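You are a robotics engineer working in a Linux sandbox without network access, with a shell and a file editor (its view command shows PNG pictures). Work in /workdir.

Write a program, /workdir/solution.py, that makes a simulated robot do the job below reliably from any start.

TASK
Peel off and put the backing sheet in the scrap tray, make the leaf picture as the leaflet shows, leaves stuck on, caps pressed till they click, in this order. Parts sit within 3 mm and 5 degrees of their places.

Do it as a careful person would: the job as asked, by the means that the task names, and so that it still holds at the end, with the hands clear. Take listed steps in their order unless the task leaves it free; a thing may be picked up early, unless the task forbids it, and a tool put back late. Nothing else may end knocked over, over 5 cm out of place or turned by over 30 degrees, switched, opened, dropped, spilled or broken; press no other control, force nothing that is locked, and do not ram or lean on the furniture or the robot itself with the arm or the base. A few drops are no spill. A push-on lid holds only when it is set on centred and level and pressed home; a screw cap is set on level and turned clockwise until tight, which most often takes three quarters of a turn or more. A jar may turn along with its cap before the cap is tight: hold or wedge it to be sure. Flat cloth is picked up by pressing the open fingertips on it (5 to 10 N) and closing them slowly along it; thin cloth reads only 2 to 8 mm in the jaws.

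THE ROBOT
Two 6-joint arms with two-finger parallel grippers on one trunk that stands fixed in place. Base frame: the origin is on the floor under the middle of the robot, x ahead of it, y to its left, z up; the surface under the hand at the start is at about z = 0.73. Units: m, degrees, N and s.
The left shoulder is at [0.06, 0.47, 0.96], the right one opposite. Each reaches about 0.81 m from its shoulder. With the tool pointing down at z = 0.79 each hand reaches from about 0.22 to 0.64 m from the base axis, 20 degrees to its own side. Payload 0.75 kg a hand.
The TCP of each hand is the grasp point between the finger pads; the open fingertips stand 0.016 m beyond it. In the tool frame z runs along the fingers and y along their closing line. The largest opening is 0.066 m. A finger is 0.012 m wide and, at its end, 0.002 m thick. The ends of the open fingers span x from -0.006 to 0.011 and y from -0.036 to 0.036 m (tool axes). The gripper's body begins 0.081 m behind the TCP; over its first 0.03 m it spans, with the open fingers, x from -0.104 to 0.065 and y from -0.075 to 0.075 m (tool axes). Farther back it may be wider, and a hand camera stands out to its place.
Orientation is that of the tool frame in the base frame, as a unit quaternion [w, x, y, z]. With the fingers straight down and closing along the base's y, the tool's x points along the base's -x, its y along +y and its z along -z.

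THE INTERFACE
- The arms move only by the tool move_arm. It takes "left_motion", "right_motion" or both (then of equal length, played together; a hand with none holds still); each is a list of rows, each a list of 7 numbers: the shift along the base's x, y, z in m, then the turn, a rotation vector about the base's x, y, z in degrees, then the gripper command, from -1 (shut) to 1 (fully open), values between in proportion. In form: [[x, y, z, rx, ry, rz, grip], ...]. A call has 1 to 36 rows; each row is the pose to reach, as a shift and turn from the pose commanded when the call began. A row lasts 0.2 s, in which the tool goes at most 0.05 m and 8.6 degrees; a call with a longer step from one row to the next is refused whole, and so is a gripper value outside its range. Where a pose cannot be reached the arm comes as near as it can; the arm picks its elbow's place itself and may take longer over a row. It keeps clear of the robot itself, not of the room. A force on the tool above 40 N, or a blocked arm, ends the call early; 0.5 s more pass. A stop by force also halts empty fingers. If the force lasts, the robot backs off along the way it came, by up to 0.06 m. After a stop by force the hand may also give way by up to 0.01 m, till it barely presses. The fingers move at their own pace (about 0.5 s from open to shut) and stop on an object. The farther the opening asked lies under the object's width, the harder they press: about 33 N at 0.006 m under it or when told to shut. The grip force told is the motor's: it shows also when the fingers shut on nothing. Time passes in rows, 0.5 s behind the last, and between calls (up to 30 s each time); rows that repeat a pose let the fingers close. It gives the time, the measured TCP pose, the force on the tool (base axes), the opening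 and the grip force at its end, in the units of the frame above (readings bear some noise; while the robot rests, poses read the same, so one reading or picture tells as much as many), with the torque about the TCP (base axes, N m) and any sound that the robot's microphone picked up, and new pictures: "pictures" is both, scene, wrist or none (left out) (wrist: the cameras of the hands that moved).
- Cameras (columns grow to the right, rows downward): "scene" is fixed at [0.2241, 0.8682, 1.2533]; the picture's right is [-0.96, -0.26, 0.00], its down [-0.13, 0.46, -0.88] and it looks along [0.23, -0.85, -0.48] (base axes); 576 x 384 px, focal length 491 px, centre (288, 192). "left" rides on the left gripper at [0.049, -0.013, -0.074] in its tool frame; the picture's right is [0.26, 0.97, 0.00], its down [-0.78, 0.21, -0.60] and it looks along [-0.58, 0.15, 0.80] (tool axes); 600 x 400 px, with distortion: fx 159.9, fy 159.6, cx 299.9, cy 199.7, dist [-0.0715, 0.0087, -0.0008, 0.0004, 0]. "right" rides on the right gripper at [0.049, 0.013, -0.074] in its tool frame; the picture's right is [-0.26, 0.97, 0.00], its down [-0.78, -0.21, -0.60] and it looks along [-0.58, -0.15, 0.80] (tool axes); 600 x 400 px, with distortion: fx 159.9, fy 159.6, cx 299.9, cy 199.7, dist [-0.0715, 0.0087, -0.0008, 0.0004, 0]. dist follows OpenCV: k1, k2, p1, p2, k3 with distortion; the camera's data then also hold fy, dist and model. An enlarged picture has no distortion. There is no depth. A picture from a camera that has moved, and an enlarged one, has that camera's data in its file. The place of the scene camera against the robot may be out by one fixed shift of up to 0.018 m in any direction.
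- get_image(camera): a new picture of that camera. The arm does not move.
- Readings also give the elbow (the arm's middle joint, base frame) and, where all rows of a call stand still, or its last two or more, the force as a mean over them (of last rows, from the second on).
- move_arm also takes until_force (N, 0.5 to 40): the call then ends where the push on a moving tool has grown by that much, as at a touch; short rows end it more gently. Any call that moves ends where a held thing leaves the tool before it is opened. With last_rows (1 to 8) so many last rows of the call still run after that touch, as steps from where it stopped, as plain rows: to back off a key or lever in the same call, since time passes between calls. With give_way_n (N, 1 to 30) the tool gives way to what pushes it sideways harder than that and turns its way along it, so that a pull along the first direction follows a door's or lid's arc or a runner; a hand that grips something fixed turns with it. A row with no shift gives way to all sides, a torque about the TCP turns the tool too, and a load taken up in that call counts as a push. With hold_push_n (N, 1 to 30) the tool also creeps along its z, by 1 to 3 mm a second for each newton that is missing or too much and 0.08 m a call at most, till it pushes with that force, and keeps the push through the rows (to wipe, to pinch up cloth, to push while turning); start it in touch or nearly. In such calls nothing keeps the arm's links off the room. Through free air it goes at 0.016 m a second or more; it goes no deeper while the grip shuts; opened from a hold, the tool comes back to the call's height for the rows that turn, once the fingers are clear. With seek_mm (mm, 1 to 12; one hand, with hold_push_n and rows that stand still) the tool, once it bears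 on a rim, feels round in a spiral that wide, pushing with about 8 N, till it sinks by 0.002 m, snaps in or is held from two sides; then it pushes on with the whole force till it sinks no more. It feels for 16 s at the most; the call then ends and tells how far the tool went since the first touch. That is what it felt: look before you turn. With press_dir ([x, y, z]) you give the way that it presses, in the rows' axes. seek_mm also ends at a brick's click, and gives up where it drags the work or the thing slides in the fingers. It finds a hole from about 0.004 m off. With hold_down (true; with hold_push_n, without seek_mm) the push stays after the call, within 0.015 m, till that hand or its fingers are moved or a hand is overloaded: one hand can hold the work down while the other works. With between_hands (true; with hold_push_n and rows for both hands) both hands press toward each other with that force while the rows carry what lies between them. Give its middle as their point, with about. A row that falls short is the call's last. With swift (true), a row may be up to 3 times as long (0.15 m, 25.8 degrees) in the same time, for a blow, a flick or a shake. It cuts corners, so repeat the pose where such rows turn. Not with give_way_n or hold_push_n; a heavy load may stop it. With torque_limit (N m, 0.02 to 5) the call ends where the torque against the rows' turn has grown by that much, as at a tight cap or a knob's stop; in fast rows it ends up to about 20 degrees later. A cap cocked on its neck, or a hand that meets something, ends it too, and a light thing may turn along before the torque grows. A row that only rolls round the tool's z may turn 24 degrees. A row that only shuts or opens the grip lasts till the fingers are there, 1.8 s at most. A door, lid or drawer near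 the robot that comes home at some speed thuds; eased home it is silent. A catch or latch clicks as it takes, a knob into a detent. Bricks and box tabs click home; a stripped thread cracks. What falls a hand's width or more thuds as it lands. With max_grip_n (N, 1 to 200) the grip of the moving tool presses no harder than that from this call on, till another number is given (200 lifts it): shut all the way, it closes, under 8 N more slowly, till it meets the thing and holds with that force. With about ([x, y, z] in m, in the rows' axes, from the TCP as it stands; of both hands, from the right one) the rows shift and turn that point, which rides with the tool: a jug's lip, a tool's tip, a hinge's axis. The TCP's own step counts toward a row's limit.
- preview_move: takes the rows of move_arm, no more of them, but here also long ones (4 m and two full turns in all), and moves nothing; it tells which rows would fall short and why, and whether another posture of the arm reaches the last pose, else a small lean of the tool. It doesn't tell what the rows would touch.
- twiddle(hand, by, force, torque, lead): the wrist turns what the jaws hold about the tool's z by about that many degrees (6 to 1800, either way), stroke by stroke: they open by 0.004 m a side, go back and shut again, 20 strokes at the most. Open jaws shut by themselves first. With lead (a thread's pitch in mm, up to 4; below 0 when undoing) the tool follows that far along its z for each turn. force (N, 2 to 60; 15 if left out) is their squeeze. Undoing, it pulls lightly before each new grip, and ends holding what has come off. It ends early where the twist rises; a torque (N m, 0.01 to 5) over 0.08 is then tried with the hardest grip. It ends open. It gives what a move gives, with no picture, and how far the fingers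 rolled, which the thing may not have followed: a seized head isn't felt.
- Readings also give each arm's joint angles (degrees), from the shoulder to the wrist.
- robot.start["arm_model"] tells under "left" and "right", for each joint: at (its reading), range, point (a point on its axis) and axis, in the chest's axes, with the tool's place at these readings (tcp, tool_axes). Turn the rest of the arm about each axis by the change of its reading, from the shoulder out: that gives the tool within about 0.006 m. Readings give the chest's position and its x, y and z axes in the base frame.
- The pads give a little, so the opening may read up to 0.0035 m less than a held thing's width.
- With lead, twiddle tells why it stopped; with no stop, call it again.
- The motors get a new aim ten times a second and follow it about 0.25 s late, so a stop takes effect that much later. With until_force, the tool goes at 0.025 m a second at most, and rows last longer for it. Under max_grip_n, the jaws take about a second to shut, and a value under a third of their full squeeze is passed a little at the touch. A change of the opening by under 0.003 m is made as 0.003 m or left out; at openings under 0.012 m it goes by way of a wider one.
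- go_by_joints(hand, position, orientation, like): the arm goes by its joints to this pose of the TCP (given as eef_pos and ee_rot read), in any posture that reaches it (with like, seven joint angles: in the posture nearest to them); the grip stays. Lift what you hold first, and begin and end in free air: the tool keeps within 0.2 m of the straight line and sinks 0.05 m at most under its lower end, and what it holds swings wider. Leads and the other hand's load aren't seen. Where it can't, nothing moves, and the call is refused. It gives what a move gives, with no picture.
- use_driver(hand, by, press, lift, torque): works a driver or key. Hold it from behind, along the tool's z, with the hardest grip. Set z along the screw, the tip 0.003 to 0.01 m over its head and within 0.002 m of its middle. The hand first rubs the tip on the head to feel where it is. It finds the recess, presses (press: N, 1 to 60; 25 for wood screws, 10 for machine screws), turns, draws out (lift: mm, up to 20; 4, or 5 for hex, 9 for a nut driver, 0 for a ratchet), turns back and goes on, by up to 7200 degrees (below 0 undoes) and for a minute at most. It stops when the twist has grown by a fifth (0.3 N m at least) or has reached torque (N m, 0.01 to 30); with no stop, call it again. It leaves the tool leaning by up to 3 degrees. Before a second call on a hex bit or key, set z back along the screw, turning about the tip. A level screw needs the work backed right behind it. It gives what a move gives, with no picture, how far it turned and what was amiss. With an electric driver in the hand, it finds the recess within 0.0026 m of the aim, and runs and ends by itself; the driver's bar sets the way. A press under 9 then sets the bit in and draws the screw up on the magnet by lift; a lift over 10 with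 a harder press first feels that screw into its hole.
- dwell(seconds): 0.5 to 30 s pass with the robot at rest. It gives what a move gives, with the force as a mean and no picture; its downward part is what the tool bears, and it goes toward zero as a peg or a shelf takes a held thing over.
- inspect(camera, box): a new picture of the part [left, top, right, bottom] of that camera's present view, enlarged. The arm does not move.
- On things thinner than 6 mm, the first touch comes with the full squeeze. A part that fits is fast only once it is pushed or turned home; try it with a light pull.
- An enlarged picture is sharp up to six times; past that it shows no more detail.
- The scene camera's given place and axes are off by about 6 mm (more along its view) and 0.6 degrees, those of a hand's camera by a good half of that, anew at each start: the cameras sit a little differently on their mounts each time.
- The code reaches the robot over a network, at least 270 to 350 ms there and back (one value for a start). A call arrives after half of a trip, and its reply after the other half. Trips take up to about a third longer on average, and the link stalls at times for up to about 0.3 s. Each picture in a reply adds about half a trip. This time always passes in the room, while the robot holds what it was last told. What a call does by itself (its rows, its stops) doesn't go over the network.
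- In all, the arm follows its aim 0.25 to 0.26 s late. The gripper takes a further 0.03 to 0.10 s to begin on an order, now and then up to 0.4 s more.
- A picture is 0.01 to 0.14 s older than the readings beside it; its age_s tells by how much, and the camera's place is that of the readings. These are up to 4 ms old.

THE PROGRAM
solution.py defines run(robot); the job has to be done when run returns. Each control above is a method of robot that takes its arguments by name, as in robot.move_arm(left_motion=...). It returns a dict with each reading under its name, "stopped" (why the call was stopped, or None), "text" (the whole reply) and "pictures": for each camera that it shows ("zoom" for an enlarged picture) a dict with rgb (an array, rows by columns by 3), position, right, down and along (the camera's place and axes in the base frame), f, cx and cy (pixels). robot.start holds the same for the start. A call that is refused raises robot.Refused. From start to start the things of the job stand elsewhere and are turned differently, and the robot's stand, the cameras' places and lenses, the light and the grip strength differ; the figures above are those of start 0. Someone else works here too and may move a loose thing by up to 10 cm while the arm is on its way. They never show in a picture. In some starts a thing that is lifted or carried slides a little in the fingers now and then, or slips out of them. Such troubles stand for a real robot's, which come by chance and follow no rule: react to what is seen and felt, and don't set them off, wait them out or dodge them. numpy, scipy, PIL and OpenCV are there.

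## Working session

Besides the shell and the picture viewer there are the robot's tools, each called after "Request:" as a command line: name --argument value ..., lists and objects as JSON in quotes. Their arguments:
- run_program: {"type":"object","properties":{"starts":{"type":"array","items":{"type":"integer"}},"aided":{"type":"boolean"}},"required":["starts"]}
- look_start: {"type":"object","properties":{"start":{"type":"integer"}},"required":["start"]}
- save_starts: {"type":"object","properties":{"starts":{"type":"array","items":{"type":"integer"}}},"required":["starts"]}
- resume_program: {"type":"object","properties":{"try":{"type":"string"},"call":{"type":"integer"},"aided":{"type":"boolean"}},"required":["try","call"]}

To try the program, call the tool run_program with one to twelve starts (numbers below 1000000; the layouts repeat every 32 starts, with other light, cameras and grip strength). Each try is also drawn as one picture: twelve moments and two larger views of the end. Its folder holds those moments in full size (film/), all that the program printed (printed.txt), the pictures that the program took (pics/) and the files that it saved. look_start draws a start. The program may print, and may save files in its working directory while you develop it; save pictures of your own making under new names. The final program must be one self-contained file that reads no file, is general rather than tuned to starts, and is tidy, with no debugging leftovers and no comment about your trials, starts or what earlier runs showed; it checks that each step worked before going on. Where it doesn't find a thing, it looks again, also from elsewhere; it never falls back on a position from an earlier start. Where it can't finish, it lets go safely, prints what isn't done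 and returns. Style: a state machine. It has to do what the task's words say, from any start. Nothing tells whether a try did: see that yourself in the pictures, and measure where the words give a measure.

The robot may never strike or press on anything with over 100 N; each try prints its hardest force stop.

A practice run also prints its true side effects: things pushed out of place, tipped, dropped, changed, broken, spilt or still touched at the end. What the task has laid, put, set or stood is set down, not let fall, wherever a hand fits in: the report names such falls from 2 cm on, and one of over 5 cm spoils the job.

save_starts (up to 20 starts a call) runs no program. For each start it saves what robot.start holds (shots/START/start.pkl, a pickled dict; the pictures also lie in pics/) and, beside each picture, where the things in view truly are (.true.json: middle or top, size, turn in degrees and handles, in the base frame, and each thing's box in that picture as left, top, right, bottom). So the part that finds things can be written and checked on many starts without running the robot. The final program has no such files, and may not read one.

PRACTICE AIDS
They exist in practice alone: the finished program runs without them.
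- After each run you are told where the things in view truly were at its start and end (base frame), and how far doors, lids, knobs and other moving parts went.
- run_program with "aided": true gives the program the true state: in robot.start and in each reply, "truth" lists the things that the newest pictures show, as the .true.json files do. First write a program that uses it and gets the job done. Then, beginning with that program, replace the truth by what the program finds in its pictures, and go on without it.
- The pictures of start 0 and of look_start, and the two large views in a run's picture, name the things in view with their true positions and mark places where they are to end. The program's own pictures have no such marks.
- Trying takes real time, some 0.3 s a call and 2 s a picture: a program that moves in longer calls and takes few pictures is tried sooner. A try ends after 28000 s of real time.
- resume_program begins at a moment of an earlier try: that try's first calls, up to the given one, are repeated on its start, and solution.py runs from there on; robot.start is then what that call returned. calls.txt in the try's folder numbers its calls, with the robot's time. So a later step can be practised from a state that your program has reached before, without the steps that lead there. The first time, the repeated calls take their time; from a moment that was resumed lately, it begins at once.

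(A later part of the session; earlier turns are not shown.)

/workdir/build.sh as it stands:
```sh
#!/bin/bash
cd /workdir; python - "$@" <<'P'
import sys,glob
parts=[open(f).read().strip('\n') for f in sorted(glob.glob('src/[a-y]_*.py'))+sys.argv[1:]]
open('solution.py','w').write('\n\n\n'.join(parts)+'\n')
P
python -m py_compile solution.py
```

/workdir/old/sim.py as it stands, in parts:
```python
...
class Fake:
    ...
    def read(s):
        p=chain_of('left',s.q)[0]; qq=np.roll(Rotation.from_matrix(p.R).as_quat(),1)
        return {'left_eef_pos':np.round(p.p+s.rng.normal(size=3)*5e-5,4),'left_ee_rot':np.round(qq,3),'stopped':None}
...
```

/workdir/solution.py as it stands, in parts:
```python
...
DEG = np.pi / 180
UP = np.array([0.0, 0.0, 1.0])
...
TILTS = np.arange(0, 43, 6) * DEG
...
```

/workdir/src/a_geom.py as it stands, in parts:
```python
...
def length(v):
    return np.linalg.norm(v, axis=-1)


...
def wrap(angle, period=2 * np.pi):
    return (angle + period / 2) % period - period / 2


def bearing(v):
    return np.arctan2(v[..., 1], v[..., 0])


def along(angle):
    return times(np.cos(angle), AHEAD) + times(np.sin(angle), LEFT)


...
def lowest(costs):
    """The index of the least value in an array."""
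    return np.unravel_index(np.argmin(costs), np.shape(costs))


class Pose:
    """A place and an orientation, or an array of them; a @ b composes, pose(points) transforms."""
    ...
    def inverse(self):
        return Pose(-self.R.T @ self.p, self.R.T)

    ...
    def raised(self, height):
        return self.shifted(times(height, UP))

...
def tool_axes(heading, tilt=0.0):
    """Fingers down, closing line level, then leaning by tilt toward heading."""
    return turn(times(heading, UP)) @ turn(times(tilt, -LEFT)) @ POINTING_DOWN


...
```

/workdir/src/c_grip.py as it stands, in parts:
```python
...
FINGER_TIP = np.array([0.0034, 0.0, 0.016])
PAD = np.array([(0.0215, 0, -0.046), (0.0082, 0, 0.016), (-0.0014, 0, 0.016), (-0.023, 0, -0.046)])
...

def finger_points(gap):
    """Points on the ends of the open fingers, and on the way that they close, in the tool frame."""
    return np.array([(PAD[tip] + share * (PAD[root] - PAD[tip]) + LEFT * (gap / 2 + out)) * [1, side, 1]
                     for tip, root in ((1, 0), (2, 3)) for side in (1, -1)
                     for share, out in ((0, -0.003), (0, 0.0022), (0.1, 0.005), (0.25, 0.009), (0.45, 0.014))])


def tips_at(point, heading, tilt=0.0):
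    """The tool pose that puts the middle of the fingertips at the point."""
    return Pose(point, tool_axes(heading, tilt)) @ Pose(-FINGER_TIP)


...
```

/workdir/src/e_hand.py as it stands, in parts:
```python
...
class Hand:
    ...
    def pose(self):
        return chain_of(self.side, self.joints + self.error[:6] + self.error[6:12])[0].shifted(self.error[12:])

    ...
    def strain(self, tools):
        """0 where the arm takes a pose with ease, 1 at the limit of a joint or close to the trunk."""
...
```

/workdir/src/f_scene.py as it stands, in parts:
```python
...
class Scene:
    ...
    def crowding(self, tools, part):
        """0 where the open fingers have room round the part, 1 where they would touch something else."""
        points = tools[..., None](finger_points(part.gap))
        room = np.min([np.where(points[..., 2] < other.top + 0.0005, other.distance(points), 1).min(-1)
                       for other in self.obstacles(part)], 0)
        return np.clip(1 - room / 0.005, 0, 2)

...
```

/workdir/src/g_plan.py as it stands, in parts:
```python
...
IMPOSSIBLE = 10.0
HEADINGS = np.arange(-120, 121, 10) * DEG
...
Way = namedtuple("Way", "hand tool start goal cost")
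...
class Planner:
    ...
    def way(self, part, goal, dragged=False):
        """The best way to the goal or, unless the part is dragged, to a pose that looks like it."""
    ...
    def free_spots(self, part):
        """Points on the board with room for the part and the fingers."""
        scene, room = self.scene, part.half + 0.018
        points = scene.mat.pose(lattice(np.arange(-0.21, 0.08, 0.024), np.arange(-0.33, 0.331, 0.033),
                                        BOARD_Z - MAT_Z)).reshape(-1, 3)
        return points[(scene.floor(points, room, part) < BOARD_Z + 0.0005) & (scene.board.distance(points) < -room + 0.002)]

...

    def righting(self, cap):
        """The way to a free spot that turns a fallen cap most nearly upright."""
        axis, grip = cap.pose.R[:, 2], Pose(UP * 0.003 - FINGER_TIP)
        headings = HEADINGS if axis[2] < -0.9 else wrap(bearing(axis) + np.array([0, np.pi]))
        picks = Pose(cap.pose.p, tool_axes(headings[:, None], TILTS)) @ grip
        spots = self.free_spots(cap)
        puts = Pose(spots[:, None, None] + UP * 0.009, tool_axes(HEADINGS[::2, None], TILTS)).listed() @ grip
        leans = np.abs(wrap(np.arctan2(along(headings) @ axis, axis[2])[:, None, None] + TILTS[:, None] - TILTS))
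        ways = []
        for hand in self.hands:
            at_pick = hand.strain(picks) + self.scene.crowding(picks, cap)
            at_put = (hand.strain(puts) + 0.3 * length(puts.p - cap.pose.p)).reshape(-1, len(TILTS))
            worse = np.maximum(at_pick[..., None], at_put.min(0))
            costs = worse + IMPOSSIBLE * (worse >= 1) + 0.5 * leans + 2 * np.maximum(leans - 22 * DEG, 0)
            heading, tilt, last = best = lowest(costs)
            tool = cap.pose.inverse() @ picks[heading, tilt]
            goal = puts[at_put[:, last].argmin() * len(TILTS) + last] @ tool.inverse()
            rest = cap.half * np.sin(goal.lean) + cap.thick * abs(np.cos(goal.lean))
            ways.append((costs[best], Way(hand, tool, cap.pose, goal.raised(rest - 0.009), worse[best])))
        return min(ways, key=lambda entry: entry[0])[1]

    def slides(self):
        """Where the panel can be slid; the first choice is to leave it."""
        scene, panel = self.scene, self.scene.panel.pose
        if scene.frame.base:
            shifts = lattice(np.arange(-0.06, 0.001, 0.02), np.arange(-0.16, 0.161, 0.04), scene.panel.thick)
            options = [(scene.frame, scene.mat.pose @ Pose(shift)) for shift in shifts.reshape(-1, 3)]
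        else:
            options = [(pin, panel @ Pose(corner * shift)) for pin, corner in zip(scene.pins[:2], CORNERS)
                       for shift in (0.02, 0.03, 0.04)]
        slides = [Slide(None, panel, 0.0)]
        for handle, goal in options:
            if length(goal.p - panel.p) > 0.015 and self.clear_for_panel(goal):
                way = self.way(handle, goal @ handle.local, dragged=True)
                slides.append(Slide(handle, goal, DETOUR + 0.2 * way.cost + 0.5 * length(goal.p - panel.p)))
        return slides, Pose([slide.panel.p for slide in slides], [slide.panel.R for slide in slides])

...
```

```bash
             bodies=[(b.name, b.pose.p, b.pose.R, b.base is not None) for b in bodies])
    pickle.dump((G['n'] - 1, d, [b.edges_in(view, bodies).points.astype(np.float32) for b in bodies]), open('views.pkl', 'ab'))
    return G['n'] - 1
_look0 = Scene.look
def _look1(self, hand, *a):
    p0 = hand.pose; views = _look0(self, hand, *a); B = self.known + ([hand.held] if hand.held else [])
    if hand.held: hand.held.pose = hand.pose @ hand.hold
    for v in views: n = keep(v, B)
    pr('      look', n, hand.side[0], tw(hand.pose - p0), 'a%.2f' % self.agreement(), ' '.join('%s%.2f/%d' % (b.name[:3], b.match, b.in_sight) for b in B if b.in_sight > 25 or b is hand.held or b.name == 'pin' and b.in_sight), ('H%s' % tw(hand.hold - G['hold'])) if hand.held and 'hold' in G else '')
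    return views
Scene.look = _look1
def rel(S, pose): p = S.mat.pose.inverse() @ pose; return '%s y%.0f l%.0f' % ((p.p * 1e3).round(), p.yaw / DEG, p.lean / DEG)
_find0 = Scene.find
def _find1(self, hand, part, *a):
    t0 = time.time(); ok = _find0(self, hand, part, *a)
    pr('    find' if ok else '      nofind', part.name, ('%.2f/%d %s' % (part.match, part.in_sight, rel(self, part.pose))) if ok else '', '%.1fs' % (time.time() - t0))
    return ok
Scene.find = _find1
_fit0 = fit_edges
def fit_edges(views, bodies, *a, **k):
    r = _fit0(views, bodies, *a, **k)
    if type(bodies[0]) is Body: pr('    calib %.2f' % bodies[0].match, keep(views[0], []))
    return r
def logged(cls, name, fmt=lambda *a: ''):
    f0 = getattr(cls, name)
    def f1(self, *a, **k):
        pr(('' if cls is Job else '  ') + name.upper(), 'c%d' % G['calls'], 't%s' % G.get('t'), fmt(self, *a)); return f0(self, *a, **k)
    setattr(cls, name, f1)
for n in ('survey', 'peel', 'lay_leaf', 'lay_frame', 'press_cap', 'centre_panel', 'check'): logged(Job, n)
def wfmt(w, part, way):
    t = way.start @ way.tool; g = (way.goal or way.start) @ way.tool
    return '%s %s cost %.2f tilt %.0f>%.0f head %.0f>%.0f to %s' % (part.name, way.hand.side, way.cost, tilt_of(t) / DEG, tilt_of(g) / DEG, heading_of(t) / DEG, heading_of(g) / DEG, rel(w.scene, way.goal or way.start))
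logged(Worker, 'reach_for', wfmt); logged(Worker, 'back_off')
_slide0 = Worker.slide
def _slide1(self, handle, goal):
    _slide0(self, handle, goal)
    if handle: pr('  SLID', tw(self.scene.panel.pose - goal), now('foil'))
Worker.slide = _slide1
_pick0 = Worker.pick
def _pick1(self, part, way):
    _pick0(self, part, way); G['hold'] = self.hand.hold; pr('    picked gap', self.hand.gap, tw(self.hand.hold - way.tool.inverse()))
Worker.pick = _pick1
_sink0 = Worker._sink
def _sink1(self, goal, *a):
    h = self.hand; m0 = -h.miss(goal, h.hold.p); c = G['calls']; ok = _sink0(self, goal, *a); pr('    sink', ok, G['calls'] - c, tw(m0), tw(-h.miss(goal, h.hold.p))); return ok
Worker._sink = _sink1
_press0 = Hand.press
def _press1(self, goal, point, force):
    r = _press0(self, goal, point, force); pr('     press', force, tw(-self.miss(goal, point)), self.reading('contact_force')); return r
Hand.press = _press1
def now(*names):
    if not things(G['robot'].start): return ''
    r = G['job'].worker.link.call('get_image', camera='scene')
    return ' '.join('%s%s/%.0f/%d' % (t['name'][:4], (np.array(t['centre']) * 1e3).astype(int), t['yaw'] + 90, t['tilt']) for t in things(r) if 'centre' in t and any(n in t['name'] for n in names))
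_mis0 = Job.misplacement
def _mis1(self, part):
    m = _mis0(self, part); place = self.scene.panel.pose @ part.place; pr('    placed', part.name, '%.2f' % m, tw(part.nearest_to(place) - place)[[0, 1, 5]]); return m
Job.misplacement = _mis1
def run(robot):
    G['robot'] = robot; job = G['job'] = Job(robot); t0 = time.time()
    try: job.run()
    except Exception: pr(traceback.format_exc())
    pr('END t', G.get('t'), 'calls', G['calls'], 'real %.0f' % (time.time() - t0), 'cpu %.0f' % time.process_time())
E
cat > t2.py <<'E'
from lab import *
import sys
class Fake:
    class Refused(Exception): pass
    def __init__(s,n): s.start=pickle.load(open(f'shots/{n}/start.pkl','rb'))
def d(way): t=way.start@way.tool; return '%s%.0f/%.2f'%(way.hand.side[0],tilt_of(t)/DEG,way.cost)
for n in range(32):
    th={}
    for c in ['scene','left','right']:
        for t in json.load(open(f'shots/{n}/pics/000_{c}.true.json'))['things']:
            if 'centre' in t: th[(t['name'],tuple(t['centre']))]=t
    T=lambda k:[t for (m,c),t in th.items() if k in m]
    b=T('work board')[0]['centre']; P=Pose((b[0]+.06,b[1],MAT_Z)); t0=time.time()
    J=Job(Fake(n)); S=J.scene; L=J.planner; z=spread_of()
    S.note(S.mat,P,z); [p.put(P@p.place,z) for p in (S.board,S.stands)]; S.note(S.panel,P.raised(.006),z)
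    for pin in S.pins: S.note(pin,S.panel.pose@pin.place,z,S.panel)
    S.note(S.sheet,S.panel.pose,z,S.panel)
    S.note(S.tray,Pose((*T('tray')[0]['centre'][:2],.759)),z); S.note(S.frame,Pose((*T('frame')[0]['centre'][:2],.747)),z)
    for leaf,y,yaw in zip(S.leaves,(.045,.135,-.135,-.045),(-12,15,8,-20)): S.note(leaf,Pose.flat(P((-.17,y,.013)),yaw*DEG),z)
    for cap,t in zip(S.caps,T('cap')): S.note(cap,Pose(t['centre'],turn(-LEFT*t['tilt']*DEG)),z)
    out=[]
    def slide(s):
        if s.handle: S.panel.pose=s.panel; out.append('SL%s'%((s.panel.p-P.p)[:2]*1e3).round().astype(int))
    slide(L.best_slide(lambda p:J._tab_costs(p).min(-1))); c=J._tab_costs(S.sheet.pose); out.append('peel%.0f/%.2f'%(S.sheet.leans[c.argmin()]/DEG,c.min()))
    c=J._tab_costs(S.tray.pose.raised(-.016)); out.append('%.0f'%(S.sheet.leans[c.argmin()]/DEG)); S.note(S.sheet,S.tray.pose.raised(-.016),z)
    def fetch(part,goal):
        w=L.way(part,goal)
        if w.cost>DETOUR+.2 and part.half<.05:
            stop,c=L.relay(part,goal)
            if c<w.cost: out.append('R:'+d(L.way(part,stop))); part.pose=stop; w=L.way(part,goal)
        out.append(d(w)); S.note(part,goal,z,S.panel)
    for leaf in S.leaves:
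        slide(L.best_slide(lambda p:np.max([L.reach(o,p@o.place) for o in S.loose(S.leaves)],0))); fetch(leaf,S.panel.pose@leaf.place)
    out.append('|'); fetch(S.frame,S.panel.pose@S.frame.place); out.append('|'); pins=list(S.pins)
    for cap in S.caps:
        for k in range(3):
            if cap.pose.lean>.2:
                w=L.righting(cap); out.append('UP:%s>%.0f'%(d(w),w.goal.lean/DEG)); cap.pose=Pose(w.goal.p,np.eye(3) if w.goal.lean<.6 else turn(UP*bearing(w.goal.R[:,2]))@turn(LEFT*np.pi/2)); cap.pose=cap.pose.raised(.7455-cap.pose.p[2])
    while pins:
        cap,pin,s=L.next_cap(S.loose(S.caps),pins); slide(s); pins.remove(pin); fetch(cap,pin.pose@pin.seat)
    out.append('back '+d(L.way(S.frame,P.raised(.014),True)))
    print(n,P.p[:2],' '.join(out),'%.0fs'%(time.time()-t0),flush=True)
E
python t2.py
```

```text
0 [0.56 0.07] SL[-40 -40] peel15/0.50 -10 l30/0.56 l36/1.11 l30/0.27 r24/0.23 | l30/0.56 | l-6/0.05 r6/0.06 l36/0.33 r42/0.68 back l36/0.66 3s
1 [0.51 0.02] peel10/0.42 -10 SL[-40  40] l12/0.14 l24/0.43 l30/0.47 l12/0.14 | l12/0.11 | l-6/0.04 r6/0.05 l12/0.21 r36/0.51 back l24/0.55 4s
2 [0.56 0.07] SL[-40 -40] peel15/0.50 -10 l30/0.56 l36/1.11 l30/0.27 r24/0.23 | l30/0.56 | l0/0.01 r6/0.04 l30/0.38 r36/0.82 back l36/0.66 3s
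3 [0.56 0.12] SL[-40 -40] peel28/0.74 -5 l24/0.31 l24/0.79 l18/0.14 l18/0.17 | l18/0.18 | l0/0.00 r18/0.15 l36/0.39 SL[-60 160] R:l0/0.57 l18/0.11 back l18/0.21 3s
4 [0.51 0.07] peel22/0.63 -10 SL[-40  40] l6/0.10 l18/0.22 l18/0.18 l0/0.05 | l0/0.03 | UP:l-30/0.14>108 UP:l-30/0.09>18 UP:r-6/0.19>64 UP:r-18/0.42>30 l6/0.04 l-12/0.11 r-18/0.23 l36/0.48 back l18/0.19 3s
5 [0.51 0.02] peel10/0.42 -10 SL[-40  40] l12/0.14 l24/0.43 l30/0.47 l12/0.14 | l12/0.11 | l0/0.01 r6/0.04 l12/0.17 SL[-60 -40] r-30/0.30 back l24/0.55 3s
6 [0.51 0.02] peel10/0.42 -10 SL[-40  40] l12/0.14 l24/0.43 l30/0.47 l12/0.14 | l12/0.11 | UP:l-6/0.20>64 UP:l12/0.19>48 UP:l12/0.19>48 l0/0.00 r6/0.07 R:l78/13.22 l18/0.11 SL[-60 -40] r-24/0.33 back l24/0.55 4s
7 [0.51 0.02] peel10/0.42 -10 SL[-40  40] l12/0.14 l24/0.43 l30/0.47 l12/0.14 | l12/0.11 | l0/0.01 r6/0.10 l12/0.21 r36/0.54 back l24/0.55 3s
8 [ 0.56 -0.03] peel10/0.44 -10 SL[-40 -40] r36/0.58 r36/0.60 r24/0.23 r6/0.08 | l42/1.36 | r0/0.01 l12/0.16 r30/0.23 SL[-60  40] l30/0.32 back r36/0.85 3s
9 [ 0.56 -0.03] peel10/0.44 -10 SL[-40 -40] r36/0.58 r36/0.60 r24/0.23 r6/0.08 | l42/1.36 | r0/0.00 l12/0.16 r24/0.28 SL[-60  80] l24/0.23 back r36/1.13 3s
10 [0.61 0.07] SL[-40 -40] peel28/0.71 0 l36/0.92 R:r42/13.79 r42/1.26 l30/0.49 r30/0.50 | l42/1.26 | l6/0.07 r18/0.11 R:r0/0.01 l42/0.75 SL[-60 160] l36/0.37 back l24/1.15 4s
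11 [0.46 0.12] peel28/0.73 -10 l0/0.06 l12/0.33 l0/0.02 l0/0.04 | l0/0.03 | l0/0.01 l-6/0.04 l-30/0.24 l36/0.57 back l0/0.03 4s
12 [0.46 0.07] peel12/0.46 -10 SL[-40  40] l0/0.07 l6/0.11 l12/0.19 l0/0.04 | l0/0.03 | UP:r-18/0.86>22 l-6/0.05 r-6/0.14 l-30/0.36 SL[-60 -40] r-18/0.24 back l6/0.08 3s
13 [ 0.56 -0.03] peel10/0.44 -10 SL[-40 -40] r36/0.58 r36/0.60 r24/0.23 r6/0.08 | l42/1.36 | r0/0.00 l12/0.23 r24/0.28 SL[-60  40] l30/0.31 back r36/0.85 3s
14 [0.51 0.07] peel22/0.63 -10 SL[-40  40] l6/0.10 l18/0.22 l18/0.18 l0/0.05 | l0/0.03 | l-6/0.06 r18/0.18 l-12/0.19 SL[-60 -40] r30/0.28 back l18/0.19 3s
15 [0.61 0.12] SL[-40 -40] peel38/1.06 7 l30/0.64 R:l0/0.08 l42/0.91 l24/0.18 l30/0.31 | l24/0.58 | l0/0.03 r30/0.26 R:l12/0.41 l36/0.49 SL[-60 160] l30/0.22 back l24/0.65 4s
16 [0.51 0.02] peel10/0.42 -10 SL[-40  40] l12/0.14 l24/0.43 l30/0.47 l12/0.14 | l12/0.11 | l0/0.00 r-6/0.11 l12/0.16 SL[-60 -40] r18/0.19 back l24/0.55 3s
17 [ 0.51 -0.03] peel0/0.25 -10 SL[-30 -30] r30/0.38 r30/0.38 r18/0.19 r0/0.04 | l36/0.81 | r0/0.00 l6/0.05 r18/0.19 SL[-60 160] l0/0.00 back l30/0.91 3s
18 [0.51 0.02] peel10/0.42 -10 SL[-40  40] l12/0.14 l24/0.43 l30/0.47 l12/0.14 | l12/0.11 | l0/0.01 r6/0.04 l12/0.16 r36/0.50 back l24/0.55 4s
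19 [0.51 0.02] peel10/0.42 -10 SL[-40  40] l12/0.14 l24/0.43 l30/0.47 l12/0.14 | l12/0.11 | l0/0.02 r-12/0.15 l-24/0.28 SL[-60 -40] r18/0.23 back l24/0.55 3s
20 [ 0.46 -0.03] peel-7/0.11 -10 l24/0.49 r24/0.33 SL[-40 -40] r6/0.08 r0/0.05 | l30/0.52 | l0/0.01 r-6/0.04 r-18/0.17 R:r-30/0.45 l30/0.26 back r24/0.21 4s
21 [0.56 0.02] peel22/0.63 -10 SL[-40  40] l24/0.31 l30/0.80 R:l36/0.66 l6/0.12 l24/0.20 | l24/0.28 | l0/0.00 r12/0.09 l30/0.28 SL[-60 -40] r30/0.29 back l36/0.94 4s
22 [0.51 0.12] SL[-40 -40] peel18/0.55 -10 l12/0.14 l18/0.40 l6/0.06 l6/0.09 | l6/0.07 | r12/0.08 l-12/0.09 l12/0.17 r42/0.66 back l6/0.07 3s
23 [0.51 0.02] peel10/0.42 -10 SL[-40  40] l12/0.14 l24/0.43 l30/0.47 l12/0.14 | l12/0.11 | UP:l-6/0.24>64 UP:l12/0.19>48 UP:l12/0.19>48 r6/0.04 l18/0.31 R:l78/13.21 l0/0.00 SL[-60 -40] r12/0.33 back l24/0.55 5s
24 [ 0.51 -0.08] peel-7/0.10 -10 r30/0.50 r18/0.17 r18/0.19 r0/0.05 | l42/1.36 | r-6/0.04 r24/0.23 l-18/0.24 SL[-60 120] l12/0.09 back r24/0.53 3s
25 [ 0.56 -0.08] peel2/0.27 -10 SL[-40 -40] r30/0.32 r24/0.25 r12/0.13 r0/0.04 | l42/12.76 | r0/0.01 r18/0.18 l30/0.27 SL[-60 120] l24/0.23 back r36/0.89 3s
26 [0.51 0.07] peel22/0.63 -10 SL[-40  40] l6/0.10 l18/0.22 l18/0.18 l0/0.05 | l0/0.03 | l0/0.00 l12/0.19 r-18/0.22 SL[-60 -40] r30/0.27 back l18/0.19 2s
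27 [0.51 0.02] peel10/0.42 -10 SL[-40  40] l12/0.14 l24/0.43 l30/0.47 l12/0.14 | l12/0.11 | l0/0.00 l12/0.16 r6/0.08 SL[-60 160] l-30/0.32 back l24/0.55 2s
28 [ 0.46 -0.03] peel-7/0.11 -10 l24/0.49 r24/0.33 SL[-40 -40] r6/0.08 r0/0.05 | l30/0.52 | UP:r-30/0.28>108 UP:r-30/0.11>24 l0/0.01 r0/0.04 r-18/0.11 l-30/0.52 back r24/0.21 3s
29 [ 0.46 -0.03] peel-7/0.11 -10 l24/0.49 r24/0.33 SL[-40 -40] r6/0.08 r0/0.05 | l30/0.52 | UP:l-18/0.86>22 r0/0.00 l-12/0.12 R:r-30/0.82 r0/0.04 l-30/0.53 back r24/0.21 3s
30 [ 0.51 -0.03] peel0/0.25 -10 SL[-30 -30] r30/0.38 r30/0.38 r18/0.19 r0/0.04 | l36/0.81 | r0/0.01 l-12/0.15 r18/0.18 SL[-60 160] l0/0.00 back l30/0.91 2s
31 [0.51 0.02] peel10/0.42 -10 SL[-40  40] l12/0.14 l24/0.43 l30/0.47 l12/0.14 | l12/0.11 | l0/0.00 r6/0.10 l12/0.17 r36/0.54 back l24/0.55 3s
```

```bash
cd /workdir; python - <<'E'
p='src/g_plan.py'; s=open(p).read()
a=s.index('    def righting(self, cap):'); b=s.index('    def slides(self):')
s=s[:a]+'''    def righting(self, cap):
        """The way that turns a fallen cap most nearly upright, to a spot where the hand can lean either way."""
        axis, grip = cap.pose.R[:, 2], Pose(UP * 0.003 - FINGER_TIP)
        headings = HEADINGS if axis[2] < -0.9 else wrap(bearing(axis) + np.array([0, np.pi]))
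        picks = Pose(cap.pose.p, tool_axes(headings[:, None], TILTS)) @ grip
        spots = self.free_spots(cap)[:, None, None] + UP * 0.009
        puts = Pose(spots, tool_axes(HEADINGS[::2, None], TILTS)) @ grip
        leans = np.abs(wrap(np.arctan2(along(headings) @ axis, axis[2])[:, None, None] + TILTS[:, None] - TILTS))
        turns = 0.4 * leans + np.where(leans < 100 * DEG, np.clip(leans / DEG - 20, 0, 16) / 16, 1 + leans / 4)
        options = []
        for hand in self.hands:
            at_puts = (hand.strain(puts) + self.scene.crowding(puts, cap)).max(-1)
            put = lowest(at_puts + 0.5 * length(spots[:, 0] - cap.pose.p))
            effort = np.maximum(hand.strain(picks) + self.scene.crowding(picks, cap), at_puts[put])
            effort += IMPOSSIBLE * (effort >= 1)
            heading, first, last = best = lowest(effort[..., None] + turns)
            tool = cap.pose.inverse() @ picks[heading, first]
            goal = puts[put][last] @ tool.inverse()
            goal = goal.raised(cap.half * np.sin(goal.lean) + cap.thick * abs(np.cos(goal.lean)) - 0.009)
            options.append((effort[heading, first] + turns[best], Way(hand, tool, cap.pose, goal, effort[heading, first])))
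        return min(options, key=lambda option: option[0])[1]

'''+s[b:]
open(p,'w').write(s)
p='src/c_grip.py'; s=open(p).read()
a=s.index('def finger_points(gap):'); b=s.index('def tips_at')
s=s[:a]+'''def gripper_points(gap):
    """Points on the ends of the open fingers and under the far edge of the gripper's body, in the tool frame."""
    return np.array([(PAD[tip] + share * (PAD[root] - PAD[tip]) + LEFT * (gap / 2 + out)) * [1, side, 1]
                     for tip, root in ((1, 0), (2, 3)) for side in (1, -1)
                     for share, out in ((0, -0.003), (0, 0.0022), (0.1, 0.005), (0.25, 0.009), (0.45, 0.014))]
                    + [(-0.104, y, -0.076) for y in np.linspace(-0.07, 0.07, 11)])


'''+s[b:]
open(p,'w').write(s)
E
sed -i 's/finger_points/gripper_points/' src/*.py; ./build.sh dbg.py
```

```text
(no output)
```

Request:
run_program --starts '[11]' --aided true

```text
start 11: the program ran to its end; ended at 522 s after 369 calls; force stops 0; side effects: none; picture: runs/036_start11/film.png
truly, at the start (base frame, m): backing sheet middle [0.46, 0.122, 0.761], turned -90.0 degrees; scrap tray top [0.46, -0.123, 0.743], turned -90.0 degrees; inked leaf middle [0.29, 0.167, 0.75], turned -102.0 degrees; inked leaf middle [0.29, 0.257, 0.75], turned -75.0 degrees; inked leaf middle [0.29, -0.013, 0.75], turned -82.0 degrees; inked leaf middle [0.29, 0.077, 0.75], turned -110.0 degrees; window frame middle [0.46, 0.372, 0.743], turned -88.0 degrees; corner cap middle [0.299, 0.362, 0.745], turned -139.0 degrees; corner cap middle [0.284, 0.322, 0.745], turned 150.0 degrees; corner cap middle [0.226, 0.123, 0.745], turned -169.0 degrees; corner cap middle [0.267, -0.125, 0.745], turned 145.0 degrees; picture work board middle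 [0.4, 0.122, 0.738], turned -90.0 degrees; scrap tray middle [0.46, -0.123, 0.749], turned -90.0 degrees; foil panel middle [0.46, 0.122, 0.751], turned -90.0 degrees; leaf picture leaflet middle [0.736, 0.121, 0.863], turned -85.0 degrees; leaf pane middle [0.396, 0.608, 0.739], turned 0.0 degrees
truly, at the end (base frame, m): backing sheet middle [0.458, -0.124, 0.758], turned -90.0 degrees; inked leaf middle [0.497, 0.159, 0.749], turned -65.0 degrees; inked leaf middle [0.497, 0.078, 0.749], turned -116.0 degrees; inked leaf middle [0.415, 0.161, 0.749], turned -50.0 degrees; inked leaf middle [0.416, 0.079, 0.749], turned -125.0 degrees; window frame middle [0.458, 0.118, 0.75], turned -90.0 degrees; corner cap middle [0.299, 0.362, 0.745], turned -139.0 degrees; corner cap middle [0.284, 0.322, 0.745], turned 150.0 degrees; corner cap middle [0.267, -0.125, 0.745], turned 145.0 degrees; leaf pane middle [0.396, 0.608, 0.739], turned 0.0 degrees; leaf pane middle [0.501, 0.597, 0.739], turned 144.0 degrees; leaf pane middle [0.393, 0.692, 0.739], turned -94.0 degrees; leaf pane middle [0.494, 0.674, 0.739], turned 38.0 degrees; picture work board middle [0.4, 0.122, 0.738], turned -90.0 degrees; leaf pane middle [0.621, 0.612, 0.74], turned 86.0 degrees; scrap tray middle [0.46, -0.123, 0.749], turned -90.0 degrees
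Setback: the red leaf lies off its place
Setback: the red leaf lies off its place
Setback: no hand can take the cap where it should go
Setback: no hand can take the cap where it should go
Setback: no hand can take the cap where it should go
Setback: no hand can take the cap where it should go
Setback: no hand can take the cap where it should go
Setback: no hand can take the cap where it should go
Setback: a cap won't stand upright
Not done: cap, cap, cap, cap.
```

```bash
cd /workdir; cut -c1-190 runs/036_start11/out.txt | grep -v nofind | head -130
```

```text
SURVEY c0 tNone 
    calib 0.82 0
      look 2 r [ 0.1 -0.4 -0.9  0.2 -0.1  0. ] a0.96 mat0.97/280 pan0.96/261 
    find scrap tray 0.65/128 [   1. -245.   19.] y0 l0 0.3s
    find frame 0.88/217 [  0. 250.   7.] y2 l0 0.3s
      look 4 r [-3.6 -3.1  2.3  0.4 -0.4 -0.1] a0.72 mat0.91/163 pan0.90/147 scr0.14/125 fra0.86/107 
    find orange leaf 0.68/109 [-170. -135.   13.] y8 l0 2.3s
    find purple leaf 0.72/99 [-170.  -44.   13.] y-20 l0 1.7s
    find cap 0.87/51 [-234.    2.    5.] y-2 l0 1.0s
      look 6 r [-0.4  0.7 -0.9  0.2 -0.1 -0.4] a0.64 mat0.82/78 pan0.88/64 scr0.63/144 ora0.41/106 pur0.55/67 
    find cap 0.84/50 [-194. -246.    5.] y-2 l0 0.7s
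    find cap 0.44/50 [-278. -315.   -3.] y-91 l90 3.3s
    calib 0.84 7
      look 9 l [-2.2 -7.4  4.1  2.4 -2.5  2.1] a0.70 mat0.84/300 pan0.82/265 scr0.21/102 fra0.74/364 ora0.38/59 pur0.45/58 
      look 11 l [-2.  -0.5 -1.2  0.3  0.1 -0.2] a0.70 mat0.86/169 pan0.82/148 scr0.13/47 fra0.69/488 pur0.51/62 
    find red leaf 0.62/97 [-171.   46.   13.] y-12 l0 1.6s
    find green leaf 0.50/107 [-171.  136.   13.] y15 l0 1.6s
    find cap 0.42/39 [-273.  128.   -2.] y90 l90 0.7s
PEEL c43 t58.5 
  REACH_FOR c43 t58.5 backing sheet right cost 0.73 tilt -0>-0 head -43>-43 to [-0.  0.  6.] y-0 l0
      look 13 r [ 1.   1.1  1.2  0.2 -0.   0.2] a0.80 mat0.94/154 pan0.86/179 scr0.49/57 fra0.85/39 ora0.68/74 pur0.63/54 
      look 15 r [-0.  -0.   0.3  0.2  0.  -0. ] a0.78 mat0.96/129 pan0.88/155 scr0.43/69 fra0.93/30 ora0.63/54 pur0.54/41 
      look 17 r [ 0.8  0.8  0.3  0.3 -0.3 -0. ] a0.72 mat0.92/118 pan0.80/144 scr0.36/79 ora0.58/46 pur0.58/32 
    picked gap 0.0 [ -0.   14.7 -49.2 -37.5   0.   -0. ]
      look 18 r [ 2.7 -0.3  1.2  0.1 -0.4 -0.1] a0.57 scr0.57/50 bac0.00/0 H[0. 0. 0. 0. 0. 0.]
      look 19 r [-0.2  0.7  0.  -0.3  0.   0.2] a0.95 mat0.95/103 pan0.96/96 scr0.96/118 
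    find scrap tray 0.97/118 [   0. -245.   19.] y0 l0 0.1s
    find backing sheet 0.84/129 [  -2. -247.    5.] y0 l0 0.2s
LAY_LEAF c70 t105.8 
  REACH_FOR c70 t105.8 red leaf left cost 0.06 tilt 0>0 head -12>25 to [38. 38. 12.] y25 l0
      look 21 l [-3.  -1.3 -2.9  0.2 -0.2 -0. ] a0.60 mat0.79/55 pan0.55/105 fra0.78/34 pur0.53/45 cap0.37/41 red0.66/180 gre0.60/128 
    find red leaf 0.75/97 [-170.   45.   13.] y-12 l0 0.2s
      look 23 l [ 0.3  0.   0.1 -0.1 -0.1  0.1] a0.65 mat0.84/65 pan0.53/106 pur0.65/32 cap0.43/46 gre0.65/98 red0.71/186 
      look 25 l [-0.4  0.  -0.7  0.1  0.1 -0.1] a0.66 mat0.77/50 pan0.49/108 cap0.50/46 gre0.69/84 red0.74/187 
    picked gap 0.0488 [-0.3  0.2  0.1 -0.1 -0.2 -0. ]
      look 27 l [ 2.   1.4  1.5  0.4 -0.   0.5] a0.79 mat0.89/141 pan0.83/115 fra0.66/156 red0.72/82 H[-0.1  0.2  0.1  0.3  0.  -0. ]
      look 29 l [ 0.   0.1 -0.2  0.2 -0.   0.1] a0.79 mat0.90/93 pan0.88/109 fra0.63/137 red0.75/81 H[-0.2  0.2  0.2  0.3 -0.4  0.1]
     press 3 [-0.8 -0.7 -0.7  0.1  0.   0.1] [-7.5, 5.3, 7.1]
      look 31 l [-0.1 -0.3  0.6 -0.  -0.1 -0.3] a0.65 mat0.76/114 pan0.69/116 fra0.63/135 red0.59/185 
    placed red leaf 0.66 [-1.4 -1.4  0. ]
!! Setback: the red leaf lies off its place
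  BACK_OFF c101 t150.1 
LAY_LEAF c102 t152.8 
  REACH_FOR c102 t152.8 red leaf left cost 0.04 tilt 0>0 head -31>-31 to [38. 38. 12.] y25 l0
      look 33 l [-0.8  0.3 -0.4  0.2  0.2  0.1] a0.72 mat0.80/111 pan0.94/133 fra0.69/98 red0.54/182 
    find red leaf 0.58/98 [37. 36. 12.] y25 l0 0.2s
      look 35 l [ 0.3  0.   0.5 -0.  -0.1  0. ] a0.72 mat0.90/104 pan0.94/108 fra0.57/76 red0.57/190 
      look 37 l [-0.5  0.3 -0.3  0.1  0.1  0.1] a0.72 mat0.97/68 pan0.86/86 fra0.62/65 red0.60/190 
    picked gap 0.057 [ 0.1  0.5  0.8  0.  -0.1  0.2]
      look 39 l [-0.5  0.4 -1.  -0.1 -0.1 -0. ] a0.60 mat0.52/114 pan0.63/118 fra0.69/92 red0.70/86 H[ 0.3 -0.5 -0.1  0.3  0.2 -0. ]
      look 41 l [-0.3  0.1 -0.   0.   0.1  0.1] a0.83 mat0.91/68 pan0.92/91 fra0.63/72 red0.67/86 H[-0.1 -0.5 -0.1  0.   0.2 -0.1]
     press 3 [ 1.7 -0.8 -0.1 -0.2 -0.5 -0.1] [-12.6, 7.9, 6.5]
      look 43 l [ 0.3 -0.3  0.4 -0.1  0.   0. ] a0.73 mat0.98/68 pan0.93/96 fra0.65/80 red0.59/189 
    placed red leaf 0.68 [ 1.9 -0.7  0. ]
!! Setback: the red leaf lies off its place
  BACK_OFF c137 t196.1 
LAY_LEAF c138 t198.8 
  REACH_FOR c138 t198.8 red leaf left cost 0.04 tilt 0>0 head -31>-31 to [38. 38. 12.] y25 l0
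      look 45 l [-0.1  0.2 -1.   0.  -0.1 -0.1] a0.75 mat0.92/114 pan0.93/131 fra0.70/101 red0.57/179 
    find red leaf 0.56/97 [40. 37. 12.] y25 l0 0.2s
      look 47 l [-0.2  0.1  0.8  0.1  0.1 -0. ] a0.76 mat0.96/105 pan0.93/106 fra0.62/72 red0.60/188 
      look 49 l [ 0.7 -1.5 -0.2 -0.4 -0.2  0.1] a0.72 mat0.98/68 pan0.82/87 fra0.65/60 red0.61/187 
    picked gap 0.057 [ 2.   1.3 -0.  -0.4  0.6  0.1]
      look 51 l [-0.1  0.5  0.   0.   0.2  0.1] a0.83 mat0.92/113 pan0.90/110 fra0.67/88 red0.69/86 H[-1.1 -1.2 -0.6  0.5 -0.2 -0. ]
      look 53 l [ 0.  -0.2  0.1 -0.   0.  -0.1] a0.84 mat0.94/73 pan0.91/93 fra0.65/71 red0.67/86 H[-1.4 -1.3 -0.5  0.5 -0.1 -0. ]
     press 3 [-1.4 -0.4 -0.4  0.   0.1 -0.1] [1.4, -1.4, 7.1]
      look 55 l [-0.5  0.6  0.5  0.2  0.2  0.1] a0.74 mat0.97/71 pan0.93/97 fra0.67/88 red0.60/188 
    placed red leaf 0.50 [-1.5 -0.3 -0.2]
     press 12 [ 1.1 -0.7  1.   0.  -0.2  0.1] [1.2, 0.3, 20.6]
      look 57 l [-0.2  0.2 -0.1  0.1 -0.   0.1] a0.73 mat0.91/72 pan0.87/101 fra0.69/92 red0.61/181 
    placed red leaf 0.40 [-1.2 -0.2 -0.2]
LAY_LEAF c181 t252.8 
  REACH_FOR c181 t252.8 green leaf left cost 0.28 tilt 12>12 head 33>-7 to [ 39. -45.  12.] y-25 l0
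      look 59 l [ 0.3 -1.   0.5  0.  -0.  -0.3] a0.63 mat0.85/49 pan0.89/42 fra0.58/252 gre0.65/198 
    find green leaf 0.68/106 [-170.  136.   13.] y15 l0 0.2s
      look 61 l [ 0.1 -1.1 -0.4 -0.2 -0.2 -0.1] a0.63 fra0.54/266 gre0.73/194 
      look 63 l [ 0.1 -0.2 -0.1  0.1 -0.   0.1] a0.63 fra0.54/236 gre0.70/196 
    picked gap 0.0563 [-0.1  0.4 -0.3  0.1 -0.2  0.5]
      look 65 l [ 0.2  0.2 -0.8  0.  -0.1 -0. ] a0.57 mat0.65/105 pan0.61/91 pin0.01/15 fra0.68/94 red0.57/108 gre0.69/88 H[ 0.5 -0.3 -0.2  0.1 -0.1 -0.3]
      look 67 l [ 0.4 -1.3 -0.4 -0.1 -0.2  0.2] a0.70 mat0.86/88 pan0.84/86 pin0.80/18 fra0.68/77 red0.61/101 gre0.73/88 H[ 0.6 -0.3 -0.5 -0.1 -0.3 -0.4]
     press 3 [-0.  -0.6 -0.4  0.2  0.2 -0.3] [-4.1, 4.3, 5.0]
      look 69 l [-0.6  0.6 -1.7  0.   0.2  0.1] a0.68 mat0.91/88 pan0.87/88 fra0.66/100 red0.63/89 gre0.63/196 
    placed green leaf 0.15 [-0.4  0.1 -0.6]
     press 12 [ 0.9  0.3  0.6  0.  -0.2 -0.2] [3.3, -3.4, 20.3]
      look 71 l [-0.3  0.7  0.1  0.1  0.2 -0. ] a0.69 mat0.92/90 pan0.86/91 fra0.67/103 red0.59/107 gre0.65/197 
    placed green leaf 0.17 [-0.5  0.1 -0.6]
LAY_LEAF c224 t314.2 
  REACH_FOR c224 t314.2 orange leaf left cost 0.02 tilt 0>0 head -60>-28 to [-42.  37.  12.] y40 l0
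      look 73 l [-1.3 -0.4  2.1 -0.4  0.4 -0. ] a0.61 mat0.97/91 pan0.88/107 ora0.56/201 pur0.64/123 scr0.45/76 bac0.40/60 red0.27/45 gre0.36/43 
    find orange leaf 0.57/109 [-170. -135.   13.] y8 l0 0.2s
      look 75 l [-0.7 -0.3  1.3 -0.   0.1  0.2] a0.60 mat0.91/58 pan0.65/70 pur0.67/85 scr0.41/75 bac0.57/64 gre0.24/30 ora0.61/204 
      look 77 l [-0.5 -0.  -0.4  0.   0.2  0. ] a0.62 mat0.95/43 pan0.65/52 pur0.76/68 scr0.49/74 bac0.69/62 gre0.15/29 ora0.58/206 
    picked gap 0.0542 [ 0.5  2.  -0.4  0.   0.3  0. ]
      look 79 l [ 0.8  0.8 -1.3  0.2  0.1  0. ] a0.69 mat0.85/145 pan0.86/145 fra0.57/197 red0.46/67 gre0.62/57 ora0.69/96 H[-0.5 -1.5 -0.2  0.6 -0.4  0.3]
      look 81 l [-1.1  0.8 -0.5  0.3  0.3 -0.1] a0.67 mat0.83/117 pan0.69/133 fra0.56/165 red0.61/51 gre0.64/56 ora0.65/97 H[-0.5 -1.5  0.3  0.6 -0.3  0.4]
     press 3 [-0.4  0.9 -0.4  0.1  0.1  0.1] [1.7, -1.7, 9.7]
      look 83 l [-0.   0.8 -0.2  0.3  0.  -0.1] a0.69 mat0.88/120 pan0.86/138 fra0.58/200 red0.63/56 gre0.65/56 ora0.64/202 
    placed orange leaf 0.46 [-1.2  0.7 -0.1]
     press 12 [-0.2 -0.2  1.  -0.3 -0.3 -0.2] [0.9, -2.2, 18.1]
      look 85 l [ 0.1  0.1 -0.4  0.  -0.  -0.1] a0.70 mat0.90/120 pan0.84/144 fra0.59/211 red0.64/54 gre0.68/49 ora0.67/202 
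    placed orange leaf 0.44 [-1.2  0.6 -0. ]
LAY_LEAF c264 t371.6 
  REACH_FOR c264 t371.6 purple leaf left cost 0.04 tilt 0>0 head -18>-33 to [-43. -45.  12.] y-35 l0
      look 87 l [-0.4 -0.7  1.3 -0.3  0.1  0. ] a0.61 mat0.93/86 pan0.60/85 fra0.49/143 pur0.67/182 cap0.41/36 scr0.46/50 bac0.79/38 gre0.33/34 
    find purple leaf 0.73/98 [-170.  -45.   13.] y-20 l0 0.2s
      look 89 l [ 0.5 -0.9  1.  -0.1  0.1 -0. ] a0.65 mat0.94/79 pan0.59/71 fra0.50/104 cap0.53/36 scr0.45/54 bac0.91/44 gre0.28/34 pur0.71/186 
      look 91 l [ 0.1 -0.6  0.1 -0.1 -0.1 -0. ] a0.67 mat0.93/61 pan0.61/73 fra0.55/84 cap0.67/30 scr0.59/54 bac0.83/42 gre0.21/37 pur0.73/191 
    picked gap 0.0486 [ 0.5  1.2  0.2 -0.   0.3  0. ]
      look 93 l [ 0.4  1.  -0.2  0.2 -0.   0.1] a0.71 mat0.89/150 pan0.87/145 fra0.60/69 scr0.24/37 red0.58/48 gre0.60/60 ora0.58/121 pur0.76/86 H[ 0.1 -1.1  0.1  0.6 -0.3  0.2]
      look 95 l [ 0.4 -0.   0.2 -0.1 -0.1  0.1] a0.71 mat0.88/133 pan0.83/136 pin0.41/21 fra0.67/39 scr0.42/32 red0.49/29 gre0.55/43 ora0.61/112 pur0.74/86 H[-0.  -1.1  0.2  0.9 -0.5  0.2]
     press 3 [ 1.   1.  -0.8 -0.  -0.1 -0. ] [-2.9, 3.6, 3.3]
      look 97 l [0.1 0.3 0.7 0.2 0.  0. ] a0.70 mat0.92/143 pan0.86/153 pin0.37/20 fra0.60/71 scr0.46/48 bac0.92/32 red0.55/40 gre0.63/52 ora0.63/113 pur0.61/187 
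    placed purple leaf 0.38 [ 0.5  1.  -0.2]
     press 12 [ 0.3  0.2  0.9 -0.3 -0.2 -0.2] [-3.1, 3.4, 19.4]
      look 99 l [-0.2  0.3  0.1  0.1  0.1 -0.1] a0.71 mat0.90/143 pan0.85/152 pin0.31/17 fra0.61/69 scr0.51/48 bac0.97/31 red0.66/35 gre0.70/53 ora0.60/113 pur0.62/184 
    placed purple leaf 0.38 [ 0.6  1.  -0.2]
LAY_LEAF c310 t432.8 
LAY_FRAME c310 t432.8 
  REACH_FOR c310 t432.8 frame left cost 0.03 tilt 0>0 head 4>2 to [-2. -4. 14.] y-0 l0
      look 101 l [ 0.2  1.9 -0.9  0.1 -0.2  0.1] a0.69 mat0.82/44 pan0.71/39 fra0.71/503 red0.24/38 
    find frame 0.68/255 [  0. 250.   7.] y2 l0 0.1s
      look 103 l [ 1.  -0.2 -0.1  0.1 -0.1 -0.1] a0.63 fra0.63/387 
      look 105 l [ 0.9 -0.2 -0.2  0.  -0.3  0.1] a0.63 fra0.63/323 
    picked gap 0.0111 [ 0.7  0.2 -0.5 -0.1  0.2  0.6]
      look 107 l [-1.1 -1.8  0.5 -0.   0.1  0. ] a0.64 pan0.91/86 scr0.38/51 bac0.99/53 ora0.54/192 pur0.58/188 fra0.67/155 H[-0.4 -0.3  0.1  0.2 -0.2 -0.2]
      look 109 l [-0.3  0.5  0.1  0.1  0.1  0.1] a0.53 scr0.22/44 bac0.73/41 ora0.46/197 pur0.60/190 fra0.57/158 H[-0.4 -0.1  0.2  0.1  0.  -0.4]
      look 111 l [-0.4  0.5  0.2  0.1  0.1 -0.1] a0.58 scr0.29/44 bac0.93/40 ora0.52/194 pur0.62/190 fra0.55/158 H[-0.5 -0.1  0.1  0.1 -0.1 -0.5]
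    sink True 3 [ 0.4  0.2 17.6  0.  -0.   0.2] [-0.4  0.1 10.1  0.1  0.2  0.1]
     press 3 [-2.2  2.6 -6.   0.3  0.3  0. ] [-5.5, 5.8, 2.7]
     press 3 [-1.   1.8 -2.2  0.3  0.3  0. ] [-9.4, 9.6, 5.5]
```

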